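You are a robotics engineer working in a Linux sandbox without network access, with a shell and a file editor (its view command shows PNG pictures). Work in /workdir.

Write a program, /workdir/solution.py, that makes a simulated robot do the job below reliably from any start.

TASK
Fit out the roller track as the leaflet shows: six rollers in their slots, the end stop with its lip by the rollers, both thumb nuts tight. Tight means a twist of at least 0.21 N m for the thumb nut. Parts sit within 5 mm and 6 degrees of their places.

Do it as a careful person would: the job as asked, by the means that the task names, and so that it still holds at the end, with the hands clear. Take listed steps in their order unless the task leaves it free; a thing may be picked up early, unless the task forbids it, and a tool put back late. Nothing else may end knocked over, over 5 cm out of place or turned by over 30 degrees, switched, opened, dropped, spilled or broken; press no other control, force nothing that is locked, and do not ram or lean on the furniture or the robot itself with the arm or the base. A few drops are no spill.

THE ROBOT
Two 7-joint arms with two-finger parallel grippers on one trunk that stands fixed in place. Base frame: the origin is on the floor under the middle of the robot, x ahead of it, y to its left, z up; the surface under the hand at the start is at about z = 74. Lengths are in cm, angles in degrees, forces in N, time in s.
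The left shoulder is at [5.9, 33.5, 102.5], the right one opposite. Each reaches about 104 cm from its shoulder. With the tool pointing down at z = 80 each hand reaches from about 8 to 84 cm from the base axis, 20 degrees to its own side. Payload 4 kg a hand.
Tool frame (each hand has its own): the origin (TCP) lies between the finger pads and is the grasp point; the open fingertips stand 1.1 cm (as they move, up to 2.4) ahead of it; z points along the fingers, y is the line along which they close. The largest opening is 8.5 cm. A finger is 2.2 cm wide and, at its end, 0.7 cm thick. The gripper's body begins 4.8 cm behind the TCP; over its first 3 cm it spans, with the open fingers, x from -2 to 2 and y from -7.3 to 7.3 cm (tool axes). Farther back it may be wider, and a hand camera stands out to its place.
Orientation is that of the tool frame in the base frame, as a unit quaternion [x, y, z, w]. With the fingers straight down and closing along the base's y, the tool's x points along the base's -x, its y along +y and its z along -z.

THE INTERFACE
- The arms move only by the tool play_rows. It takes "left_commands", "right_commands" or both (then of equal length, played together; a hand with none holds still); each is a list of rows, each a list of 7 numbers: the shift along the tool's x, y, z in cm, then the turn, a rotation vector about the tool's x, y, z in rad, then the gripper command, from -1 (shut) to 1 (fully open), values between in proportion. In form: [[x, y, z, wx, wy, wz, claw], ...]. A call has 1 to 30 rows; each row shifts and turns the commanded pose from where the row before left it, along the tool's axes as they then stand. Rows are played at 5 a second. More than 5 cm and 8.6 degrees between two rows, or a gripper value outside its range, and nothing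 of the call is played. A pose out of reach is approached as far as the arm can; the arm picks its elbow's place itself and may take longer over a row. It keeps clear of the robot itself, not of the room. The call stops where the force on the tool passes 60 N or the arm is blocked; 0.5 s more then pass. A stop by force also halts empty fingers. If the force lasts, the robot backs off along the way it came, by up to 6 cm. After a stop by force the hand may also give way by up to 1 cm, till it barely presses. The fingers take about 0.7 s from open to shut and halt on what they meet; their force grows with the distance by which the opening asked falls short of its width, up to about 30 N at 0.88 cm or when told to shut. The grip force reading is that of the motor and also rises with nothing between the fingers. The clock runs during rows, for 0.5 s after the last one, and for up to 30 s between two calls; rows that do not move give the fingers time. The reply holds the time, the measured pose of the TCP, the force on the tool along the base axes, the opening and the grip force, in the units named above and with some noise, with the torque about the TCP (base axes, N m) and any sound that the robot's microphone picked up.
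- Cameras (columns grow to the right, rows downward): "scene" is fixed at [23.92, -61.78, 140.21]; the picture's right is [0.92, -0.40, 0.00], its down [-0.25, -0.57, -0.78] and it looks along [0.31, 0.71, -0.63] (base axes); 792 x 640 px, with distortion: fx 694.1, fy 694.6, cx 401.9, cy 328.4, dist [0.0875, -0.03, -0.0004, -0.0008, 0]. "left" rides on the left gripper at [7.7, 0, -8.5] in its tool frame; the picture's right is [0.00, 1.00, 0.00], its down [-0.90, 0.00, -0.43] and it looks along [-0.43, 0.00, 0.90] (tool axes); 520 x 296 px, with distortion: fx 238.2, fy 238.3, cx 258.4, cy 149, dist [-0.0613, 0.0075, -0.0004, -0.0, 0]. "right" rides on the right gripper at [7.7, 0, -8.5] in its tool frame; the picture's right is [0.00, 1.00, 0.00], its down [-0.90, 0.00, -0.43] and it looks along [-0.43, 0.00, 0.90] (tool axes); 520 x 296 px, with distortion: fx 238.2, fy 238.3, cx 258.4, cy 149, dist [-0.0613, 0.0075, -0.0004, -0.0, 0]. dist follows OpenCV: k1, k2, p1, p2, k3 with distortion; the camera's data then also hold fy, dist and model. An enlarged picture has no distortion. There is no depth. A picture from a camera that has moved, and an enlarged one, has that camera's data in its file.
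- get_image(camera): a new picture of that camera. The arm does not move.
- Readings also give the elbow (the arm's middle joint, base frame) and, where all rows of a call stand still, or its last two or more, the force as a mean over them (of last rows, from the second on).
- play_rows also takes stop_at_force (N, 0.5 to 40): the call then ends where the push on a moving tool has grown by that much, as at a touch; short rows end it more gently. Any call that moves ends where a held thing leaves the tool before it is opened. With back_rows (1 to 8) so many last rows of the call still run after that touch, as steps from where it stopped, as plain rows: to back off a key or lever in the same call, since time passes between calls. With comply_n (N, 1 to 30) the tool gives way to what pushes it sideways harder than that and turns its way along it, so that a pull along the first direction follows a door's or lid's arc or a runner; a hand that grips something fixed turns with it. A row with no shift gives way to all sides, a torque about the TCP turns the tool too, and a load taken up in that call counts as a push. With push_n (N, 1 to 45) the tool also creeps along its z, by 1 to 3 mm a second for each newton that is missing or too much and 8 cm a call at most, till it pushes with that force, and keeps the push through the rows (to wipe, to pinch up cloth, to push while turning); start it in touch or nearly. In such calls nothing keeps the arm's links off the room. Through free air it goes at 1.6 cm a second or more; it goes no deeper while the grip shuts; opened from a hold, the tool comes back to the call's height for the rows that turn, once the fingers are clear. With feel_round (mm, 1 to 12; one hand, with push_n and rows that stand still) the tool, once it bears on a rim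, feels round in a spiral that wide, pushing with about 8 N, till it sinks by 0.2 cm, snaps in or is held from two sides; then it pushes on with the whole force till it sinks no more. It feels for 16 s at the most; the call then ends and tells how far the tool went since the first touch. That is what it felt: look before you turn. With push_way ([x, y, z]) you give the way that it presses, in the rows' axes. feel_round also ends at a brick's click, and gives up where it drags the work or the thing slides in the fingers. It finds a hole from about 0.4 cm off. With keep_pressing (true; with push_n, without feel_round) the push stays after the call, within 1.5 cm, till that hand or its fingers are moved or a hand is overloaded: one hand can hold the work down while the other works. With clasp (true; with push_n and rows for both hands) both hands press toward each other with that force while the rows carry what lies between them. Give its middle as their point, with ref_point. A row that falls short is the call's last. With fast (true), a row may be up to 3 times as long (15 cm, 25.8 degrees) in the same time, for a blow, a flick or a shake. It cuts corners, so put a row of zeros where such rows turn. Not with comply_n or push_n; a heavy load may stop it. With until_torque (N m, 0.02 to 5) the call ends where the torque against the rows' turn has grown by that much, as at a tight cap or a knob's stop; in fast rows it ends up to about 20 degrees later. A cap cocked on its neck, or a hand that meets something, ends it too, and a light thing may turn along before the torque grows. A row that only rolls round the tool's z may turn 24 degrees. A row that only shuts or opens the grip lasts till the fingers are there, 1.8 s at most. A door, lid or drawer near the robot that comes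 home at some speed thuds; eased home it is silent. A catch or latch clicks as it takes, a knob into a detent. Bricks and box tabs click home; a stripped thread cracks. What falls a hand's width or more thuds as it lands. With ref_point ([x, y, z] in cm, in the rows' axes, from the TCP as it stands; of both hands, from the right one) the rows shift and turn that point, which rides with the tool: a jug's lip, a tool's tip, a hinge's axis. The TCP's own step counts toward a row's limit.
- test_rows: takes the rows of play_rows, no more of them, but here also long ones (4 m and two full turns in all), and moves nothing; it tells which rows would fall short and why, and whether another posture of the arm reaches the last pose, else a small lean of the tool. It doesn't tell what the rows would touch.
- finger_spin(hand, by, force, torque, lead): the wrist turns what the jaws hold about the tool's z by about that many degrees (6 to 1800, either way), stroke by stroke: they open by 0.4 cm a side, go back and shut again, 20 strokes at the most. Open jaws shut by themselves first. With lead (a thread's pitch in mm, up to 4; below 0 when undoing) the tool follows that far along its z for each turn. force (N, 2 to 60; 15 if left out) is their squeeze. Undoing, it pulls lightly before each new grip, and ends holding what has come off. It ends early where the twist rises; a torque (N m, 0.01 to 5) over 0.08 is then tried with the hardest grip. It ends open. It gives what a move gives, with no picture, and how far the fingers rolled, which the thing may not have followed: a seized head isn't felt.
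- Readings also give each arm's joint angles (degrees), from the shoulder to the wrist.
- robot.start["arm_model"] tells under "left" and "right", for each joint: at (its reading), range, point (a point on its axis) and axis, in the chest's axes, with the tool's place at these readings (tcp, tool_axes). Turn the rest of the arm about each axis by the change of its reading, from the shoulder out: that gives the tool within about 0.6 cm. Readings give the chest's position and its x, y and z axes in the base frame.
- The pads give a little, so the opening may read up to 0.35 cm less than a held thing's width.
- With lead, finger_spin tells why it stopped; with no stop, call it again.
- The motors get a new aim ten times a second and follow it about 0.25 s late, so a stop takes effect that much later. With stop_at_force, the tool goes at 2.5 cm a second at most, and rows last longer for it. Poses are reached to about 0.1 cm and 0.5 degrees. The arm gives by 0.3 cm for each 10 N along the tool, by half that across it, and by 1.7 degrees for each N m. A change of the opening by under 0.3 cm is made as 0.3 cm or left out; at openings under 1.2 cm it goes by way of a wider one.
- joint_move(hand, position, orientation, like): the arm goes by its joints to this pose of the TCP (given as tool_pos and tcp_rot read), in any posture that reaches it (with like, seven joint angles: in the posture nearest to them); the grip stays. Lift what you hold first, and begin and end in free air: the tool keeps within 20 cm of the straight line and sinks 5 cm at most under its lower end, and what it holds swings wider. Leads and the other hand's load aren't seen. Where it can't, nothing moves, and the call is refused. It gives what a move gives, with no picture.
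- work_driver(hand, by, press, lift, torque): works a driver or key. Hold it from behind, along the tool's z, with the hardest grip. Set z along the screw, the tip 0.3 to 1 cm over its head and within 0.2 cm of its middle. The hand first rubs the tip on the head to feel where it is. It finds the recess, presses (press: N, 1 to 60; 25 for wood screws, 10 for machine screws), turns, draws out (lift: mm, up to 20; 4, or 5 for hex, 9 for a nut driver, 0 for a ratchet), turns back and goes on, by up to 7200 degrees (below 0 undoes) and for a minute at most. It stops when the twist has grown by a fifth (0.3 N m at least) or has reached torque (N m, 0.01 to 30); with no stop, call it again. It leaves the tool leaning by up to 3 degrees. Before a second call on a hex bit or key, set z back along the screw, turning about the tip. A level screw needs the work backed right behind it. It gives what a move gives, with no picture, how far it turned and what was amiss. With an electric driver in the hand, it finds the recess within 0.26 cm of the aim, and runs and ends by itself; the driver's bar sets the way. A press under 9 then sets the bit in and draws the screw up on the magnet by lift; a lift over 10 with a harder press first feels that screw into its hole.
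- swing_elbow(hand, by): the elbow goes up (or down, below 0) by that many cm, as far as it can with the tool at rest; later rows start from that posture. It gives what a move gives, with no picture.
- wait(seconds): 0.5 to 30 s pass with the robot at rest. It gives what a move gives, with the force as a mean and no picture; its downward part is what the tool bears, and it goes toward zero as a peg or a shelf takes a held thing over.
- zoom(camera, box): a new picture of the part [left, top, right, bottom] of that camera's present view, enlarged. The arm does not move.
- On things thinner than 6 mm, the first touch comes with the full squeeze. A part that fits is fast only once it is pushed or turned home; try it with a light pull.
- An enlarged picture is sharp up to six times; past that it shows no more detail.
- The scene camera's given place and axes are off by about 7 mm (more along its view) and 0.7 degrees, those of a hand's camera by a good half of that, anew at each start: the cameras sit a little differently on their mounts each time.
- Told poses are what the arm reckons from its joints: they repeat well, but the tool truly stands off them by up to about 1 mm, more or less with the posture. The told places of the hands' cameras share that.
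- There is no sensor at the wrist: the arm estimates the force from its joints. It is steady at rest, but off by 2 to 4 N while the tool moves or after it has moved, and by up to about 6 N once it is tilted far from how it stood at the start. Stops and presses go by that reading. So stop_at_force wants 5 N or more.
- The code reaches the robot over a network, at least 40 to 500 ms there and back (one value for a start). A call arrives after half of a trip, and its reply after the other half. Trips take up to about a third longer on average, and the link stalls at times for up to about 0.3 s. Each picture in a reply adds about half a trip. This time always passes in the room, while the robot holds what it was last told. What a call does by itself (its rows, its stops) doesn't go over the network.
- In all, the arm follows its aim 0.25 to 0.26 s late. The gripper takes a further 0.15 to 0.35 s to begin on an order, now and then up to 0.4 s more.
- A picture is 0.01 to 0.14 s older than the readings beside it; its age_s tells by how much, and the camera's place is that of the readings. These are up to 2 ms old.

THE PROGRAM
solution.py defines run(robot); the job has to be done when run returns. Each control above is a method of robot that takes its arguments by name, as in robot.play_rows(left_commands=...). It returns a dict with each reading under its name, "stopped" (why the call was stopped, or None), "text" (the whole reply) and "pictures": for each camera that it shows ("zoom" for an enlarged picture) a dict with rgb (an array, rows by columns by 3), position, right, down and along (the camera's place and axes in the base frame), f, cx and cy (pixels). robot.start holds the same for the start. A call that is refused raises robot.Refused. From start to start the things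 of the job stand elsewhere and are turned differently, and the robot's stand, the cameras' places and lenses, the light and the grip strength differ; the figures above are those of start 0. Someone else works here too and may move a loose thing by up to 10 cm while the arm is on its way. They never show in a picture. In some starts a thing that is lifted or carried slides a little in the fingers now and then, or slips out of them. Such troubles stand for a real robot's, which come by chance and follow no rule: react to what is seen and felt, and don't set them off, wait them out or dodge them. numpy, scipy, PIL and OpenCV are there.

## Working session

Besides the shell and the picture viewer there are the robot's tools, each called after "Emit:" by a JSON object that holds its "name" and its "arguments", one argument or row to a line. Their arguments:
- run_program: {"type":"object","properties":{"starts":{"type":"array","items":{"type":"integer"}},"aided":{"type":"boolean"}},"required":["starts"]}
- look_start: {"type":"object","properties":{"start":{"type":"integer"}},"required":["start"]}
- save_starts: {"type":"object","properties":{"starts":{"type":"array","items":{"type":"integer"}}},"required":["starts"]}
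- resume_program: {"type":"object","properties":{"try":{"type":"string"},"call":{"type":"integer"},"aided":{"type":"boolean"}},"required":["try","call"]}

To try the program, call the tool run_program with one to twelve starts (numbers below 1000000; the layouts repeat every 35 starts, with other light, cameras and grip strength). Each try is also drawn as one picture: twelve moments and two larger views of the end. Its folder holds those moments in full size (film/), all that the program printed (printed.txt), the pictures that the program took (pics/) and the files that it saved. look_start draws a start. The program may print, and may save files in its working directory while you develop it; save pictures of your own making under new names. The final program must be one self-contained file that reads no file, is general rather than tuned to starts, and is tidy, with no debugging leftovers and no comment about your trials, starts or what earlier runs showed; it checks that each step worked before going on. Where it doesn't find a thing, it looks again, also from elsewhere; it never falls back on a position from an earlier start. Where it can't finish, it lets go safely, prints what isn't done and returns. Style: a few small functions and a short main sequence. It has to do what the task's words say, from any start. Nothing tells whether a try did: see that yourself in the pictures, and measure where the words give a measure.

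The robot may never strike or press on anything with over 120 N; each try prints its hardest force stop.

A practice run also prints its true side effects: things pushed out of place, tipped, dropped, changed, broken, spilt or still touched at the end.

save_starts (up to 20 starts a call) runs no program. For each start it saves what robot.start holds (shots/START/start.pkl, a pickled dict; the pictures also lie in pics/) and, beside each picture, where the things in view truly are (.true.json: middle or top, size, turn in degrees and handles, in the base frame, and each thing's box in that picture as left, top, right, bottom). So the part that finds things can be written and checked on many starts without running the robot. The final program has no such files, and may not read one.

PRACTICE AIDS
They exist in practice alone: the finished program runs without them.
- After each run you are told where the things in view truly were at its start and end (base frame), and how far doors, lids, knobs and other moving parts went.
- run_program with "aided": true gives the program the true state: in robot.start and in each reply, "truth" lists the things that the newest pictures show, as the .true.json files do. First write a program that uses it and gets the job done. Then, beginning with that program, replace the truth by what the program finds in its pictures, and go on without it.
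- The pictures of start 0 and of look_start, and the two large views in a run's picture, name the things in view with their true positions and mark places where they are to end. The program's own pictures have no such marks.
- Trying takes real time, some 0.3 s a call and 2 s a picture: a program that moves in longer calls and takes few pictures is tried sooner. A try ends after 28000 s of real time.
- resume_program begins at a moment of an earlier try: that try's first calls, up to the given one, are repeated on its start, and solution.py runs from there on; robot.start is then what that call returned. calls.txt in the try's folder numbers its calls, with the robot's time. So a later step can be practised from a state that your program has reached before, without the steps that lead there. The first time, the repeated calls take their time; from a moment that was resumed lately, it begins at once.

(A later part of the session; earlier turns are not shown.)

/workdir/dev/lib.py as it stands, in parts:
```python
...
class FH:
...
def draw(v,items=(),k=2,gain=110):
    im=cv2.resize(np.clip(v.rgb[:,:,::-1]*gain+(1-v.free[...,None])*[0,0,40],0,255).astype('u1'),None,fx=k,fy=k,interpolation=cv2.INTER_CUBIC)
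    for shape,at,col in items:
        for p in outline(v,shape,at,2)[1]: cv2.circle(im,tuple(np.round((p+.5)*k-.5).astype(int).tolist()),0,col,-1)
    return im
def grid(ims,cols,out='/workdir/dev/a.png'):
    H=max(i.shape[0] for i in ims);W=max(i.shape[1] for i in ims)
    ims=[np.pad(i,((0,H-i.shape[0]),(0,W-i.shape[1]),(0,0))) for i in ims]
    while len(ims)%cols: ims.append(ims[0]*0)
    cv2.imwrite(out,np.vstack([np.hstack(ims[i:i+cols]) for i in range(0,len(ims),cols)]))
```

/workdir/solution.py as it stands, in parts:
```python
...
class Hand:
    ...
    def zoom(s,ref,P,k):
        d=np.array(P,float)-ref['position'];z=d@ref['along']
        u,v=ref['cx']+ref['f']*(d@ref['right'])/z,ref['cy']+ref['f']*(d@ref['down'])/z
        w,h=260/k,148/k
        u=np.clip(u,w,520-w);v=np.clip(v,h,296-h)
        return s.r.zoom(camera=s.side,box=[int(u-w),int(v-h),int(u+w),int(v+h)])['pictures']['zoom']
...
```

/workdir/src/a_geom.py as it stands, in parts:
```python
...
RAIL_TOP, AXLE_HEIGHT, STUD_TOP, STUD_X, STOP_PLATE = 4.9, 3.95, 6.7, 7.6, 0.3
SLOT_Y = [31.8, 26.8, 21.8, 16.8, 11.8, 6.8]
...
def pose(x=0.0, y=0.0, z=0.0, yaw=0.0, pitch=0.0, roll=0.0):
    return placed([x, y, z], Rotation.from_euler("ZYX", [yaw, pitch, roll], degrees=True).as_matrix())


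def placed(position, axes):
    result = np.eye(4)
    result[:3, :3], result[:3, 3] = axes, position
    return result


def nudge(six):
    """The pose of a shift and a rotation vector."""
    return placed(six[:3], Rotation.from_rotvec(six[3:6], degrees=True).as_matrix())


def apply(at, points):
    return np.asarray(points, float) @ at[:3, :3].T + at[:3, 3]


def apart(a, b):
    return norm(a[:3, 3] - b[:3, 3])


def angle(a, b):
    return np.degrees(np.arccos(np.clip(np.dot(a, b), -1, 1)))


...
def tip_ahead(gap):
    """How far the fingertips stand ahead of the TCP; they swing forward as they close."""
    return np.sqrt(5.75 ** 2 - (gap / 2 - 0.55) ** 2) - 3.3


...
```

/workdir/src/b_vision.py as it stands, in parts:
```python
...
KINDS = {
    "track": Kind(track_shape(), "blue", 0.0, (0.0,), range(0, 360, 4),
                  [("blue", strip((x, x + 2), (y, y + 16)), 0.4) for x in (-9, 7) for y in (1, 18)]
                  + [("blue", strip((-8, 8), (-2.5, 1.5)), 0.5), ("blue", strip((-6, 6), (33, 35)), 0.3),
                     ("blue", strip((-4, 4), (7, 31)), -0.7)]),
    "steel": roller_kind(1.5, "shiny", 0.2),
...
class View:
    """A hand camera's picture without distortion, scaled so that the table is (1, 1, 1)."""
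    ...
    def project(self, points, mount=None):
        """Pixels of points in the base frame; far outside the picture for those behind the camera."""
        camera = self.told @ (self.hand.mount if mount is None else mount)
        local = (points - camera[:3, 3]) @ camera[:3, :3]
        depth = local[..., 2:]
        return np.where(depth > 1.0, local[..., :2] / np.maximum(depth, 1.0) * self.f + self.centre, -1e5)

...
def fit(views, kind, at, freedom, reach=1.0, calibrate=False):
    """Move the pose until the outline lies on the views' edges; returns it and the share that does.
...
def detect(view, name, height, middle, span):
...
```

```bash
cd /workdir; cat > src/c_hand.py <<'E'

# ---------------------------------------------------------------- moving

DOWN = pose(pitch=180)
REACH, WRIST = 72.3, 31.0  # shoulder to wrist at the most; wrist to TCP


def unpack(at):
    """A tool pose as position, heading, and lean from straight down (rotation vector, level)."""
    axis = np.cross([0, 0, -1], at[:3, 2])
    lean = axis / max(norm(axis), 1e-9) * angle([0, 0, -1], at[:3, 2])
    upright = inv(nudge(np.r_[0, 0, 0, lean])) @ at @ DOWN
    return np.r_[at[:3, 3], np.degrees(np.arctan2(upright[1, 0], upright[0, 0])), lean[:2]]


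def pack(six):
    return nudge([*six[:3], *six[4:], 0]) @ pose(yaw=six[3]) @ DOWN


def raised(at, by):
    return pose(z=by) @ at


class Hand:
    def __init__(self, robot, side):
        self.robot, self.side, self.sense = robot, side, 1 if side == "left" else -1
        self.shoulder = np.add(robot.start["chest position"], robot.start["arm_model"][side]["point"][1])
        self.mount, self.white, self.calibrated, self.track, self.claw = np.eye(4), None, False, None, 1.0
        self.read(robot.start)

    def read(self, reply):
        self.at = placed(reply[self.side + "_tool_pos"], Rotation.from_quat(reply[self.side + "_tcp_rot"]).as_matrix())
        self.gap, self.wrist = reply[self.side + "_finger_gap"], reply[self.side + "_joint angles"][6]
        return reply

    def play(self, rows, **options):
        return self.read(self.robot.play_rows(**{self.side + "_commands": rows}, **options))

    def stretch(self, at):
        """From the shoulder to the wrist, with the tool at this pose."""
        return apply(at, [0, 0, -WRIST]) - self.shoulder

    def bearing(self, at):
        return np.degrees(np.arctan2(*self.stretch(at)[1::-1]))

    def twist(self, at):
        """The last joint's angle that this pose needs with the elbow up."""
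        return 180 - (self.sense * (unpack(at)[3] - self.bearing(at))) % 360

    def can_reach(self, at):
        return norm(self.stretch(at)) < REACH and abs(self.twist(at)) < 160

    def drawn_in(self, at):
        """The pose, moved level toward the shoulder as far as needed to lie within reach."""
        arm = self.stretch(at)
        excess = max(1 - np.sqrt(REACH ** 2 - arm[2] ** 2) / norm(arm[:2]), 0)
        return pose(*(-arm[:2] * excess)) @ at

    def unwound(self, at, twist):
        """As unpack, with the heading that the last joint reaches without passing its end."""
        six = unpack(at)
        six[3] += 360 * np.round((self.bearing(at) + self.sense * (180 - twist) - six[3]) / 360)
        return six

    def move(self, *goals, step=4.0, **options):
        """Go through the poses in straight lines, step cm a row; False if something stopped the hand."""
        last, at, rows = self.unwound(self.at, self.wrist), self.at, []
        for goal in goals:
            six = self.unwound(goal, self.twist(goal))
            six[3] = last[3] + (six[3] - last[3] + 180) % 360 - 180 if apart(goal, self.at) < 0.01 else six[3]
            change = six - last
            count = int(max(norm(change[:3]) / step, (abs(change[3]) + norm(change[4:])) / min(8, step * 4))) + 1
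            for k in range(1, count + 1):
                row, at = inv(at) @ pack(last + change * k / count), pack(last + change * k / count)
                rows.append([*row[:3, 3].tolist(), *Rotation.from_matrix(row[:3, :3]).as_rotvec().tolist(), self.claw])
            last = six
        rows += [[0] * 6 + [self.claw]]
        return not any(self.play(rows[k:k + 30], **options)["stopped"] for k in range(0, len(rows), 30))

    def grip(self, gap):
        self.claw = float(np.clip(gap / 4.25 - 1, -1, 1))
        self.play([[0] * 6 + [self.claw]] * 2)

    def look(self):
        return View(self, self.robot.get_image(camera=self.side)["pictures"][self.side])

    def look_closer(self, view, point, times):
        half = np.array(view.rgb.shape[1::-1]) / 2 / times
        middle = np.clip(view.project(point), half, half * (2 * times - 1))
        corners = np.r_[middle - half, middle + half].astype(int).tolist()
        return View(self, self.robot.zoom(camera=self.side, box=corners)["pictures"]["zoom"])

E
cat > dev/tail.py <<'E'

# ---- development logging
import pickle as _pk, time as _tm, traceback as _tb, sys as _sys
class _Log:
    def __init__(s, robot):
        s.r, s.start, s.Refused, s.calls, s.n = robot, robot.start, robot.Refused, [], 0
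        s.truth = robot.start.get('truth'); s.state = robot.start
        s.f = open('log.txt', 'w'); s.pics = []
    def say(s, *a):
        with np.printoptions(precision=2, suppress=True, linewidth=250): print(f'[{s.n}]', *a, file=s.f, flush=True)
    def __getattr__(s, name):
        def call(**kw):
            s.n += 1
            r = getattr(s.r, name)(**kw)
            if 'clock' in r:
                s.state = r
                side = kw.get('hand') or ('left' if 'left_commands' in kw else 'right')
                at = placed(r[side+'_tool_pos'], Rotation.from_quat(r[side+'_tcp_rot']).as_matrix())
                extra = {k: v for k, v in r.items() if not k.startswith(('left', 'right', 'chest', 'text', 'clock', 'truth', 'pictures')) and v}
                s.say('  >', name[:6], side[0], len(kw.get(side+'_commands', [])), {k: v for k, v in kw.items() if 'commands' not in k} or '', f"t={r['clock']}", unpack(at), 'gap', r[side+'_finger_gap'], 'F', r[side+'_force'], 'q7', r[side+'_joint angles'][6], extra or '')
            if r.get('pictures'):
                s.truth = r.get('truth')
                s.pics.append(dict(n=s.n, camera=kw.get('camera'), picture=list(r['pictures'].values())[0], truth=s.truth, state={k: v for k, v in s.state.items() if k not in ('pictures', 'truth', 'text', 'arm_model')},
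                                   hands={k: (h.mount.copy(), h.white, h.track) for k, h in _hands.items()}))
            return r
        return call
_hands = {}
_hi = Hand.__init__
def _init(self, robot, side):
    _hi(self, robot, side); _hands[side] = self
Hand.__init__ = _init
def ypr(T): return np.r_[T[:3, 3], Rotation.from_matrix(T[:3, :3]).as_euler('ZYX', degrees=True)]
_run = run
def run(robot):
    global LOG
    LOG = _Log(robot)
    try:
        _run(LOG)
    except Exception:
        LOG.say(_tb.format_exc()); print(_tb.format_exc()[-600:])
    finally:
        for p in LOG.pics:
            p['picture'] = dict(p['picture']); p['picture']['rgb'] = cv2.imencode('.png', p['picture']['rgb'])[1]
        _pk.dump(dict(pics=LOG.pics, hands={k: (h.mount, h.white, h.track) for k, h in _hands.items()}), open('log.pkl', 'wb'))
E
cat > dev/build.sh <<'E'
#!/bin/bash
# build.sh file... : a_geom + b_vision + c_hand + given files
cd /workdir; cat src/a_geom.py src/b_vision.py src/c_hand.py "$@" > solution.py; python3 -m py_compile solution.py
E
chmod +x dev/build.sh
cat > dev/e1.py <<'E'
def tr(name,near):
    t=min((t for t in LOG.truth if t['name']==name),key=lambda t:norm(np.subtract(t['centre'][:2],near)))
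    LOG.say('truth',name,t['centre'],t['yaw'],t['tilt'])
    return t
def run(robot):
    L,R=Hand(robot,'left'),Hand(robot,'right')
    v=L.look();R.look()
    track=max(detect(v,'track',0,(62,-8),(20,28)),key=lambda x:x[1])[0]
    R.move(pack([38,-42,100,-90,0,0]))
    for h,ys in((L,20),(R,10)):
        vs=[]
        for x,y,z,yaw,pitch in((-3,ys-4,22,15,0),(2,ys,20,100,0),(3,ys,22,180,-20),(3,ys-6,12,180,0)):
            h.move(track@pose(x,y,z,yaw*h.sense)@DOWN@pose(pitch=-pitch));vs.append(h.look())
        h.track,sh=fit(vs,KINDS['track'],track,[1,1,.05,.01,.01,2],1.0,True);h.calibrated=True
        LOG.say('cal',h.side,ypr(h.track),sh,ypr(h.mount))
        if h is L:
            # roller
            L.grip(4.4)
            g=pose(55.8,33.9,76.3,-21+180)@pose(z=tip_ahead(3)-.9)@DOWN
            L.move(raised(L.at,6),raised(g,10));L.look();tr('steel roller',(55.8,33.9))
            L.move(raised(g,2));L.move(g,step=.5,stop_at_force=12);L.grip(0);L.look()
            s=L.track@pose(0,SLOT_Y[0],AXLE_HEIGHT,180)@pose(z=tip_ahead(3)-.9)@DOWN
            L.move(raised(g,8),raised(s,6.5),raised(s,3));v=L.look();tr('steel roller',(60,23));L.look_closer(v,apply(L.at,[6.5,0,1.5]),2)
            L.move(raised(s,-.3),step=.3,stop_at_force=8);L.look();tr('steel roller',(60,23))
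            L.grip(3.8);L.move(raised(s,9));L.look();tr('steel roller',(60,23))
            # stop
            L.grip(2.4)
            G=pose(0,1.8,2.0+tip_ahead(.4),180)@DOWN
            g=pose(75.1,16.8,74,103)@G
            L.move(L.drawn_in(raised(g,10)));L.look();tr('end stop',(75,17))
            L.move(L.drawn_in(raised(g,4)),raised(g,1));L.move(g,step=.5,stop_at_force=12);L.grip(0);L.look()
            s=L.track@pose(z=RAIL_TOP)@G
            L.move(L.drawn_in(raised(g,9)),pose(-9)@raised(g,9),raised(s,4.5));L.move(raised(s,2.6));v=L.look();tr('end stop',(60,-8));L.look_closer(v,apply(L.at,[7,1.8,4]),2)
            L.move(raised(s,-.3),step=.3,stop_at_force=8);L.look();tr('end stop',(60,-8))
            L.grip(2.4);L.move(raised(s,9));L.look();tr('end stop',(60,-8))
            L.move(pack([38,42,100,90,0,0]))
    R.grip(4.2)
    G=pose(z=-.25+tip_ahead(2.9))@DOWN
    g=pose(58,11.9,74.8,-180)@G
    R.move(raised(R.at,6),raised(g,12));v=R.look();tr('thumb nut',(58,12));R.look_closer(v,np.array([58,11.9,75]),3)
    R.move(raised(g,2));R.move(g,step=.5,stop_at_force=12);R.grip(0);R.look()
    s=R.track@pose(-STUD_X,0,STUD_TOP+.8,-180)@G
    R.move(raised(g,12),raised(s,5.3),raised(s,1));v=R.look();tr('thumb nut',(52,-8));R.look_closer(v,apply(R.at,[0,0,2]),3)
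    R.move(raised(s,-1.5),step=.3,stop_at_force=6);R.look();tr('thumb nut',(52,-8))
    r=R.play([[0]*6+[-1]]*5,push_n=8,feel_round=3);LOG.say(r['text'][-400:]);R.look();tr('thumb nut',(52,-8))
    for k in range(4):
        r=R.read(robot.finger_spin(hand='right',by=1800,force=15,torque=.3,lead=1.25));LOG.say(r['text'][-400:]);R.look();tr('thumb nut',(52,-8))
        robot.zoom(camera='scene',box=[330,250,590,460])
E
dev/build.sh dev/e1.py dev/tail.py
```

```text
(no output)
```

Emit:
{"name": "run_program", "arguments": {
  "starts": [0],
  "aided": true
}}

```text
start 0: the program ran to its end; ended at 329 s after 78 calls; force stops 0; side effects: none; picture: runs/006_start0/film.png
truly, at the start (base frame, cm): steel roller middle [55.2, -23.2, 76.3], turned 94.0 degrees; steel roller middle [60.2, 45.5, 76.3], turned 69.0 degrees; steel roller middle [55.6, -29.4, 76.3], turned 94.0 degrees; rubber roller middle [58.0, 39.7, 76.3], turned 69.0 degrees; steel roller middle [55.8, 33.9, 76.3], turned 69.0 degrees; rubber roller middle [54.8, -17.0, 76.3], turned 94.0 degrees; end stop middle [75.1, 16.8, 76.5], turned 13.0 degrees; thumb nut middle [58.0, 11.9, 74.8], turned -157.0 degrees; thumb nut middle [72.0, -16.2, 74.8], turned -47.0 degrees; roller board middle [55.2, -23.2, 74.6], turned -86.0 degrees; tape hub middle [55.3, -40.6, 76.4], turned 90.0 degrees; roller board middle [58.0, 39.7, 74.6], turned -111.0 degrees
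truly, at the end (base frame, cm): steel roller middle [55.2, -23.2, 76.3], turned 94.0 degrees; steel roller middle [60.2, 45.5, 76.3], turned 69.0 degrees; steel roller middle [55.6, -29.4, 76.3], turned 94.0 degrees; rubber roller middle [58.0, 39.7, 76.3], turned 69.0 degrees; steel roller middle [60.1, 23.0, 78.0], turned 90.0 degrees; rubber roller middle [54.8, -17.0, 76.3], turned 94.0 degrees; end stop middle [59.9, -8.8, 81.5], turned -90.0 degrees; thumb nut middle [52.4, -8.8, 80.2], turned 174.0 degrees; thumb nut middle [72.0, -16.2, 74.8], turned -47.0 degrees; roller board middle [55.2, -23.2, 74.6], turned -86.0 degrees; address label middle [54.5, 62.5, 81.5], turned -90.0 degrees; roller board middle [58.0, 39.7, 74.6], turned -111.0 degrees; tape hub middle [55.3, -40.6, 76.4], turned 90.0 degrees; label feeder middle [58.6, 62.5, 77.7], turned -90.0 degrees; teal mailer right inner wall middle [37.3, 69.2, 74.1], turned to 0.0 degrees (shut 90.0, open 0.0); hub board middle [60.0, -46.0, 74.6], turned -90.0 degrees
truly, parts that move: teal mailer right inner wall turns from 90 (shut) to 0 (open) degrees: 0 at the start, 0 to 0 on the way, 0 at the end; teal mailer right wall top turns from 90 (shut) to 0 (open) degrees: 0 at the start, 0 to 0 on the way, 0 at the end
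```

```bash
cd /workdir; ls runs; cut -c1-330 runs/006_start0/log.txt
```

```text
002_start1
004_start0
005_start0
006_start0
[3]   > play_r r 13  t=6.8 [ 38.05 -42.06  99.95 -90.     0.08  -0.08] gap 8.52 F [-0.4, -0.2, 0.3] q7 103.7 
[4]   > play_r l 6  t=9.0 [56.5   6.77 95.82 15.63  0.24 -0.08] gap 8.52 F [-0.8, 0.7, -1.3] q7 120.1 
[6]   > play_r l 12  t=12.8 [ 61.53  10.93  93.7  100.39  -0.48  -0.04] gap 8.52 F [0.2, -0.1, -0.5] q7 50.6 
[8]   > play_r l 14  t=17.1 [  62.39   10.91   95.83 -179.3     0.47  -19.81] gap 8.52 F [1.2, 2.6, -1.0] q7 -29.3 
[10]   > play_r l 4  t=19.4 [  62.53    4.95   85.75 -179.54    0.     -0.23] gap 8.52 F [1.6, -1.3, -0.2] q7 -26.3 
[11] cal left [59.98 -8.8  73.87 -0.11 -0.01 -0.01] 0.8802704852824185 [ 0.53  0.26  0.27  0.55 -0.27 -0.33]
[12]   > play_r l 2  t=22.2 [  62.53    4.95   85.78 -179.54   -0.11   -0.23] gap 4.44 F [1.7, -1.3, 0.0] q7 -26.3 
[13]   > play_r l 11  t=25.2 [ 55.76  33.88  87.88 159.27   0.25   0.07] gap 4.44 F [1.0, 0.1, 0.7] q7 19.1 
[14] truth steel roller [55.8, 33.9, 76.3] 69.0 90
[15]   > play_r l 4  t=27.4 [ 55.84  33.84  79.75 158.68   0.11  -0.02] gap 4.44 F [1.2, -0.2, -0.6] q7 18.9 
[16]   > play_r l 5 {'stop_at_force': 12} t=29.3 [ 55.82  33.91  77.72 159.02  -0.2    0.15] gap 4.44 F [-0.2, -0.3, -0.9] q7 18.9 
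[17]   > play_r l 2  t=31.5 [ 55.84  33.9   77.76 159.02  -0.34   0.06] gap 2.93 F [-0.4, -0.6, -1.0] q7 19.0 
[19]   > play_r l 8  t=34.5 [ 59.95  22.96  82.31 179.66   0.11   0.11] gap 2.93 F [1.1, 1.2, -1.6] q7 -9.3 
[20] truth steel roller [60.0, 23.0, 80.8] 90.0 90
[22]   > play_r l 13 {'stop_at_force': 8} t=39.2 [  60.14   23.     79.5  -179.89    0.11    0.  ] gap 2.93 F [0.1, -1.8, -2.0] q7 -9.6 {'stopped': "stopped in row 13 (left hand): the force on the tool changed by as much as was asked; the commanded pose now lies on the row's line, as far along as the tool got", 'stopped in row 1
[23] truth steel roller [60.1, 23.0, 78.0] 90.0 90
[24]   > play_r l 2  t=41.2 [  60.15   23.01   79.49 -179.89    0.11   -0.11] gap 3.89 F [1.1, 0.3, -2.2] q7 -9.6 
[25]   > play_r l 4  t=42.8 [  60.12   23.04   88.42 -179.89    0.11   -0.23] gap 3.89 F [-1.2, -1.6, 0.0] q7 -9.8 
[26] truth steel roller [60.1, 23.0, 78.0] 90.0 90
[27]   > play_r l 2  t=45.0 [ 60.1   23.03  88.32 179.66   0.11  -0.11] gap 2.35 F [0.1, -0.6, -0.1] q7 -9.3 
[28]   > play_r l 14  t=48.6 [ 73.33  16.44  88.31 -76.93   0.05   0.25] gap 2.35 F [-1.0, 0.1, -0.7] q7 -110.9 
[29] truth end stop [75.1, 16.8, 76.5] 13.0 0
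[30]   > play_r l 4  t=50.8 [ 73.4   16.27  79.47 -76.93  -0.14  -0.18] gap 2.35 F [-1.1, 1.9, -0.9] q7 -109.1 
[31]   > play_r l 4 {'stop_at_force': 12} t=52.4 [ 73.32  16.49  78.43 -76.93  -0.04   0.32] gap 2.35 F [-2.9, 0.7, 0.6] q7 -109.0 
[32]   > play_r l 2  t=54.3 [ 73.32  16.47  78.44 -76.93   0.05   0.25] gap 0.41 F [-2.8, 0.9, 0.6] q7 -109.0 
[34]   > play_r l 20  t=59.8 [ 59.98  -6.99  87.78 180.    -0.46  -0.34] gap 0.41 F [0.2, 1.0, -1.1] q7 -35.9 
[35]   > play_r l 2  t=61.1 [ 59.96  -6.98  85.81 179.77   0.23   0.23] gap 0.41 F [0.4, 0.5, 0.7] q7 -35.7 
[36] truth end stop [59.9, -8.8, 83.8] -90.0 0
[38]   > play_r l 11 {'stop_at_force': 8} t=65.2 [ 60.    -6.96  83.46 179.77   0.11   0.11] gap 0.41 F [-0.6, -0.3, 6.6] q7 -35.7 
[39] truth end stop [59.9, -8.8, 81.5] -90.0 0
[40]   > play_r l 2  t=67.9 [ 60.    -6.97  83.45 179.77   0.11   0.11] gap 2.4 F [0.6, -2.1, 0.7] q7 -35.7 
[41]   > play_r l 4  t=69.5 [ 59.9   -6.96  91.72 179.77   0.11  -0.  ] gap 2.4 F [-0.2, -0.2, -0.1] q7 -35.8 
[42] truth end stop [59.9, -8.8, 81.5] -90.0 0
[43]   > play_r l 15  t=74.0 [37.8  41.86 99.86 90.16 -0.16 -0.  ] gap 2.4 F [1.0, -0.8, -2.4] q7 99.6 
[44]   > play_r r 12  t=77.3 [ 56.51  -3.04  95.83 -14.36  -0.24  -0.09] gap 8.52 F [-0.5, -3.0, 0.7] q7 120.2 
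[46]   > play_r r 12  t=81.1 [ 61.59   0.89  93.75 -99.41   0.17   0.15] gap 8.52 F [-0.6, -2.0, 1.9] q7 44.3 
[48]   > play_r r 14  t=85.3 [  62.5     0.89   95.75 -179.19    0.49  -20.03] gap 8.52 F [-0.6, -2.5, -0.1] q7 -37.5 
[50]   > play_r r 4  t=87.7 [  62.64   -5.11   85.75 -179.66    0.      0.  ] gap 8.52 F [-1.2, -1.1, 0.0] q7 -25.2 
[51] cal right [60.01 -8.74 73.86  0.1  -0.   -0.  ] 0.739513422818792 [-0.22 -0.47 -0.04  0.06  0.31 -0.15]
[52]   > play_r r 2  t=90.4 [  62.64   -5.09   85.79 -179.66    0.     -0.11] gap 4.25 F [-1.2, -1.2, 0.1] q7 -25.2 
[53]   > play_r r 8  t=93.0 [ 57.91  11.89  88.86 179.89  -0.11   0.  ] gap 4.25 F [-0.2, -1.4, -0.1] q7 -40.4 
[54] truth thumb nut [58.0, 11.9, 74.8] -157.0 0
[56]   > play_r r 4  t=95.8 [ 58.04  11.86  78.93 179.89  -0.11   0.  ] gap 4.25 F [-0.8, -0.6, 0.7] q7 -40.2 
[57]   > play_r r 6 {'stop_at_force': 12} t=97.9 [  57.99   11.91   76.96 -179.66   -0.11   -0.  ] gap 4.25 F [-0.4, -2.6, 0.1] q7 -39.7 
[58]   > play_r r 2  t=99.7 [  58.     11.91   76.97 -179.66    0.     -0.11] gap 2.95 F [-0.4, -2.6, 0.2] q7 -39.7 
[60]   > play_r r 12  t=103.7 [ 52.42  -8.69  84.52 179.89   0.     0.23] gap 2.95 F [0.4, -2.1, -0.1] q7 -27.0 
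[61] truth thumb nut [52.4, -8.7, 82.3] -158.0 1
[63]   > play_r r 10 {'stop_at_force': 6} t=107.0 [ 52.47  -8.75  83.14 179.89   0.     0.23] gap 2.95 F [-0.5, -1.3, 2.2] q7 -26.9 {'stopped': "stopped in row 7 (right hand): the force on the tool changed by as much as was asked; the commanded pose now lies on the row's line, as far along as the tool got", 'stopped in row 7 (ri
[64] truth thumb nut [52.4, -8.8, 80.9] -158.0 0
[65]   > play_r r 5 {'push_n': 8, 'feel_round': 3} t=125.0 [  52.47   -8.74   83.02 -179.43   -0.8    -0.92] gap 2.93 F [-1.3, -0.7, 9.8] q7 -27.5 {'the right tool went since the first touch': [0.01, 0.03, -0.12]}
[65] , -0.12, -0.03]
right_finger_gap: 2.93
right_finger_force: 29.9
right_joint angles: [28.9, 41.6, 1.3, 87.9, 0.4, 50.1, -27.5]
right_elbow: [30.71, -19.98, 134.01]
right joints allow a turn about the tool's z of: [190.0, -250.0]
the right tool went since the first touch: [0.01, 0.03, -0.12]
chest position: [-0.03, -0.01, 102.47]
chest axes: [[1.0, 0.0, 0.0001], [0.0, 1.0, 0.0], [-0.0001, 0.0, 1.0]]
[66] truth thumb nut [52.4, -8.8, 80.9] -163.0 0
[67]   > finger r 0 {'hand': 'right', 'by': 1800, 'force': 15, 'torque': 0.3, 'lead': 1.25} t=189.1 [52.4  -8.77 82.75 10.55 -0.66 -0.29] gap 4.39 F [-0.8, -2.2, 0.7] q7 -167.5 {'fingers rolled': 890.0, 'strokes': 6}
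[67] 6, 0.002]
right_force: [-0.8, -2.2, 0.7]
right_mean force: [-0.73, -2.28, 0.73]
right_ft_torque: [0.25, -0.07, 0.05]
right_finger_gap: 4.39
right_finger_force: 0.0
right_joint angles: [53.6, 48.4, 45.4, 88.8, -37.5, 59.0, -167.5]
right_elbow: [25.4, -7.89, 130.09]
chest position: [-0.02, -0.01, 102.47]
chest axes: [[1.0, 0.0, 0.0], [0.0, 1.0, 0.0], [0.0, 0.0, 1.0]]
fingers rolled: 890.0
strokes: 6
[68] truth thumb nut [52.4, -8.8, 80.6] 26.0 0
[70]   > finger r 0 {'hand': 'right', 'by': 1800, 'force': 15, 'torque': 0.3, 'lead': 1.25} t=249.7 [52.45 -8.8  82.49 10.21  0.1   0.12] gap 4.39 F [-1.2, -0.4, 0.1] q7 -167.1 {'fingers rolled': 720.0, 'strokes': 5}
[70] 1, -0.001]
right_force: [-1.2, -0.4, 0.1]
right_mean force: [-1.27, -0.6, 0.14]
right_ft_torque: [0.13, -0.33, 0.09]
right_finger_gap: 4.39
right_finger_force: 0.1
right_joint angles: [52.8, 48.5, 44.8, 88.9, -38.1, 58.9, -167.1]
right_elbow: [25.8, -8.11, 129.99]
chest position: [-0.02, -0.01, 102.47]
chest axes: [[1.0, 0.0, 0.0], [0.0, 1.0, 0.0], [0.0, 0.0, 1.0]]
fingers rolled: 720.0
strokes: 5
[71] truth thumb nut [52.4, -8.8, 80.4] 26.0 0
[73]   > finger r 0 {'hand': 'right', 'by': 1800, 'force': 15, 'torque': 0.3, 'lead': 1.25} t=313.8 [ 52.44  -8.77  82.47 164.6   -0.55   0.19] gap 4.44 F [-0.2, -1.2, 0.9] q7 -39.9 {'stopped': 'the twist at the wrist rose to the torque asked for', 'fingers rolled': 553.0, 'strokes': 6}
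[73] : [-0.35, -1.11, 0.81]
right_ft_torque: [0.18, -0.04, -0.1]
right_finger_gap: 4.44
right_finger_force: 0.1
right_joint angles: [30.8, 42.4, 5.2, 87.4, -3.9, 50.7, -39.9]
right_elbow: [30.7, -18.9, 133.5]
chest position: [-0.02, -0.01, 102.47]
chest axes: [[1.0, 0.0, 0.0], [0.0, 1.0, 0.0], [0.0, 0.0, 1.0]]
fingers rolled: 553.0
strokes: 6
stopped: the twist at the wrist rose to the torque asked for
[74] truth thumb nut [52.4, -8.8, 80.2] 180.0 0
[76]   > finger r 0 {'hand': 'right', 'by': 1800, 'force': 15, 'torque': 0.3, 'lead': 1.25} t=327.4 [ 52.46  -8.79  82.48 158.1   -0.29   0.29] gap 4.44 F [-0.1, -0.8, 0.8] q7 -44.9 {'stopped': 'the twist at the wrist rose to the torque asked for', 'fingers rolled': 1.0, 'strokes': 2}
[76]  [-0.04, -0.72, 0.76]
right_ft_torque: [-0.02, -0.23, -0.03]
right_finger_gap: 4.44
right_finger_force: 0.0
right_joint angles: [31.6, 42.4, 6.8, 87.5, -5.6, 50.7, -44.9]
right_elbow: [30.51, -18.6, 133.5]
chest position: [-0.02, -0.01, 102.47]
chest axes: [[1.0, 0.0, 0.0], [0.0, 1.0, 0.0], [0.0, 0.0, 1.0]]
fingers rolled: 1.0
strokes: 2
stopped: the twist at the wrist rose to the torque asked for
[77] truth thumb nut [52.4, -8.8, 80.2] 174.0 0
```

```bash
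cd /workdir
cat >> dev/lib.py <<'E'
def load(run):
    import glob
    d=pickle.load(open(glob.glob(f'/workdir/runs/{run}*/log.pkl')[0],'rb'));out={}
    for p in d['pics']:
        c=p['camera'];pic=dict(p['picture']);pic['rgb']=cv2.imdecode(pic['rgb'],1)
        if c=='scene': continue
        st=p['state'];h=FH(placed(st[c+'_tool_pos'],Rotation.from_quat(st[c+'_tcp_rot']).as_matrix()),st[c+'_finger_gap'])
        h.mount,h.white,h.track=d['hands'][c];h.calibrated=True;h.side=c
        v=View(h,pic);v.truth=p['truth'];v.n=p['n'];v.zoom='dist' not in pic;out[p['n']]=v
    return out
NAMES={'steel roller':'steel','rubber roller':'rubber','end stop':'stop','thumb nut':'nut'}
def true_parts(v):
    o=[]
    for t in v.truth or []:
        k=NAMES.get(t['name'])
        if k: o.append((k,pose(*np.subtract(t['centre'],[0,0,2.5 if k=='stop' else 0]),t['yaw']+(90 if k=='stop' else -90))))
    return o
E
cat > dev/v1.py <<'E'
from lib import *
V=load('006');ims=[]
for n in (14,20,21,26,29,36,37,42,54,55,61,62):
    v=V[n];im=draw(v,[(KINDS[k].shape,a,(0,255,0)) for k,a in true_parts(v)]+[(KINDS['track'].shape,v.hand.track,(255,255,0))],k=1);cv2.putText(im,str(n),(3,15),0,.5,(0,255,255));ims.append(im)
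grid(ims,4)
E
python3 dev/v1.py
```

```text
(no output)
```

View /workdir/dev/a.png

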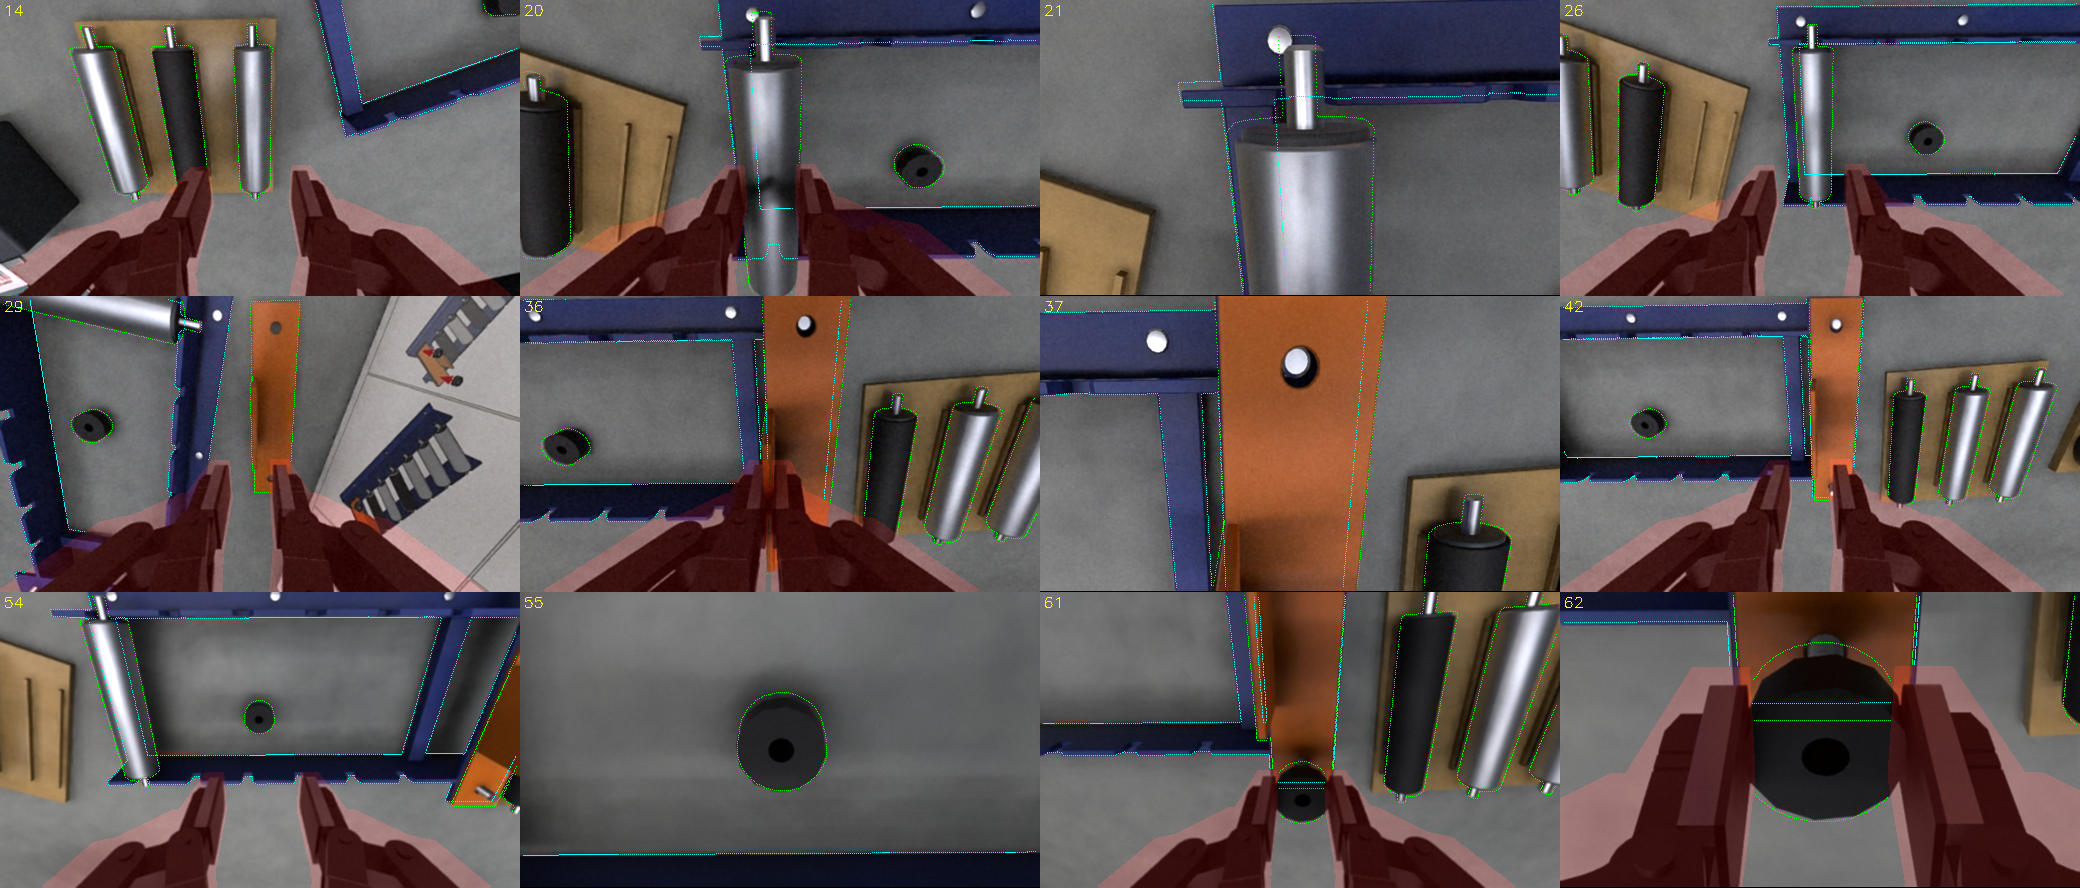

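```bash
cd /workdir; ls; cat src/a_geom.py
```

```text
__pycache__
dev
pics
runs
shots
solution.py
src
start0
"""Fit out the roller track: four steel rollers, two rubber rollers, the end stop, two thumb nuts.

Lengths are in cm and angles in degrees; a pose is a 4 x 4 matrix in the base frame.
The hand cameras are calibrated on the track itself. Every part is found by its colours
and measured by fitting its outline: before it is gripped, in the grip, and in its place.
"""
from collections import namedtuple
from itertools import product

import cv2
import numpy as np
from numpy.linalg import inv, norm
from scipy.optimize import least_squares
from scipy.spatial.transform import Rotation

TABLE = 74.0
RAIL_TOP, AXLE_HEIGHT, STUD_TOP, STUD_X, STOP_PLATE = 4.9, 3.95, 6.7, 7.6, 0.3
SLOT_Y = [31.8, 26.8, 21.8, 16.8, 11.8, 6.8]
LEAFLET = ["steel", "steel", "steel", "rubber", "steel", "rubber"]  # from the open end to the stop


# ---------------------------------------------------------------- poses and shapes

def pose(x=0.0, y=0.0, z=0.0, yaw=0.0, pitch=0.0, roll=0.0):
    return placed([x, y, z], Rotation.from_euler("ZYX", [yaw, pitch, roll], degrees=True).as_matrix())


def placed(position, axes):
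    result = np.eye(4)
    result[:3, :3], result[:3, 3] = axes, position
    return result


def nudge(six):
    """The pose of a shift and a rotation vector."""
    return placed(six[:3], Rotation.from_rotvec(six[3:6], degrees=True).as_matrix())


def apply(at, points):
    return np.asarray(points, float) @ at[:3, :3].T + at[:3, 3]


def apart(a, b):
    return norm(a[:3, 3] - b[:3, 3])


def angle(a, b):
    return np.degrees(np.arccos(np.clip(np.dot(a, b), -1, 1)))


def box(xs, ys, zs):
    return np.array(list(product(xs, ys, zs)), float)


def turned(profile, sides=24):
    """Corners of a convex body round z; the profile lists (radius, z)."""
    a = np.arange(sides) * 2 * np.pi / sides
    return np.vstack([np.c_[r * np.cos(a), r * np.sin(a), np.full(sides, z)] for r, z in profile])


def track_shape():
    """Origin on the table between the studs, y along the rails. A shape is a list of convex bodies."""
    bodies = [box((-9.5, 9.5), (-2.2, 2.2), (4.6, RAIL_TOP))]
    bodies += [box((-6.8, 6.8), ys, (0, 1.4)) for ys in ((3.2, 4.7), (33.1, 34.6))]
    cuts = [-2.2, *SLOT_Y[::-1], 34.8]
    for side, (a, b) in product((1, -1), zip(cuts, cuts[1:])):
        wall, first, last = (6.8 * side, 7.2 * side), a in SLOT_Y, b in SLOT_Y
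        tooth = [box(wall, (a + first * gap, b - last * gap), [z])
                 for gap, z in ((0.45, 3.4), (0.45, 4.45), (0.78, RAIL_TOP))]
        bodies += [box((6.8 * side, 9.5 * side), (a, b), (0, 0.2)), box(wall, (a, b), (0, 3.6)), np.vstack(tooth)]
    return bodies


def roller_shape(radius):
    """Origin in the middle, x along the axle."""
    drum = turned([(radius - 0.15, -6.5), (radius, -6.35), (radius, 6.35), (radius - 0.15, 6.5)])
    return [body[:, [2, 0, 1]] for body in (drum, turned([(0.35, -8), (0.35, 8)], 12))]


def stop_shape():
    """Origin under the middle of the plate, y toward the lip."""
    return [box((-9.5, 9.5), (-2, 2), (0, STOP_PLATE)), box((-3.6, 3.6), (1.6, 2), (0, 4.9))]


def nut_shape():
    return [turned([(1.47, -0.8), (1.47, 0.8)])]


def tip_ahead(gap):
    """How far the fingertips stand ahead of the TCP; they swing forward as they close."""
    return np.sqrt(5.75 ** 2 - (gap / 2 - 0.55) ** 2) - 3.3


def finger_shape(gap):
    tip, inner = tip_ahead(gap), gap / 2
    profiles = [(1.15, [(inner, tip), (inner + 0.75, tip), (inner + 1.4, tip - 3.2), (inner, tip - 3.8)]),
                (1.5, [(inner + 1.4, tip - 3.2), (inner + 3.2, tip - 4.8), (inner + 3.2, tip - 5.6), (inner, tip - 3.8)]),
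                (2.0, [(inner, tip - 4.2), (inner + 3.2, tip - 5.2), (7.0, -8.0), (0.5, -7.0)])]
    return [np.array([(x, side * y, z) for x in (-half, half) for y, z in corners])
            for side in (1, -1) for half, corners in profiles]
```

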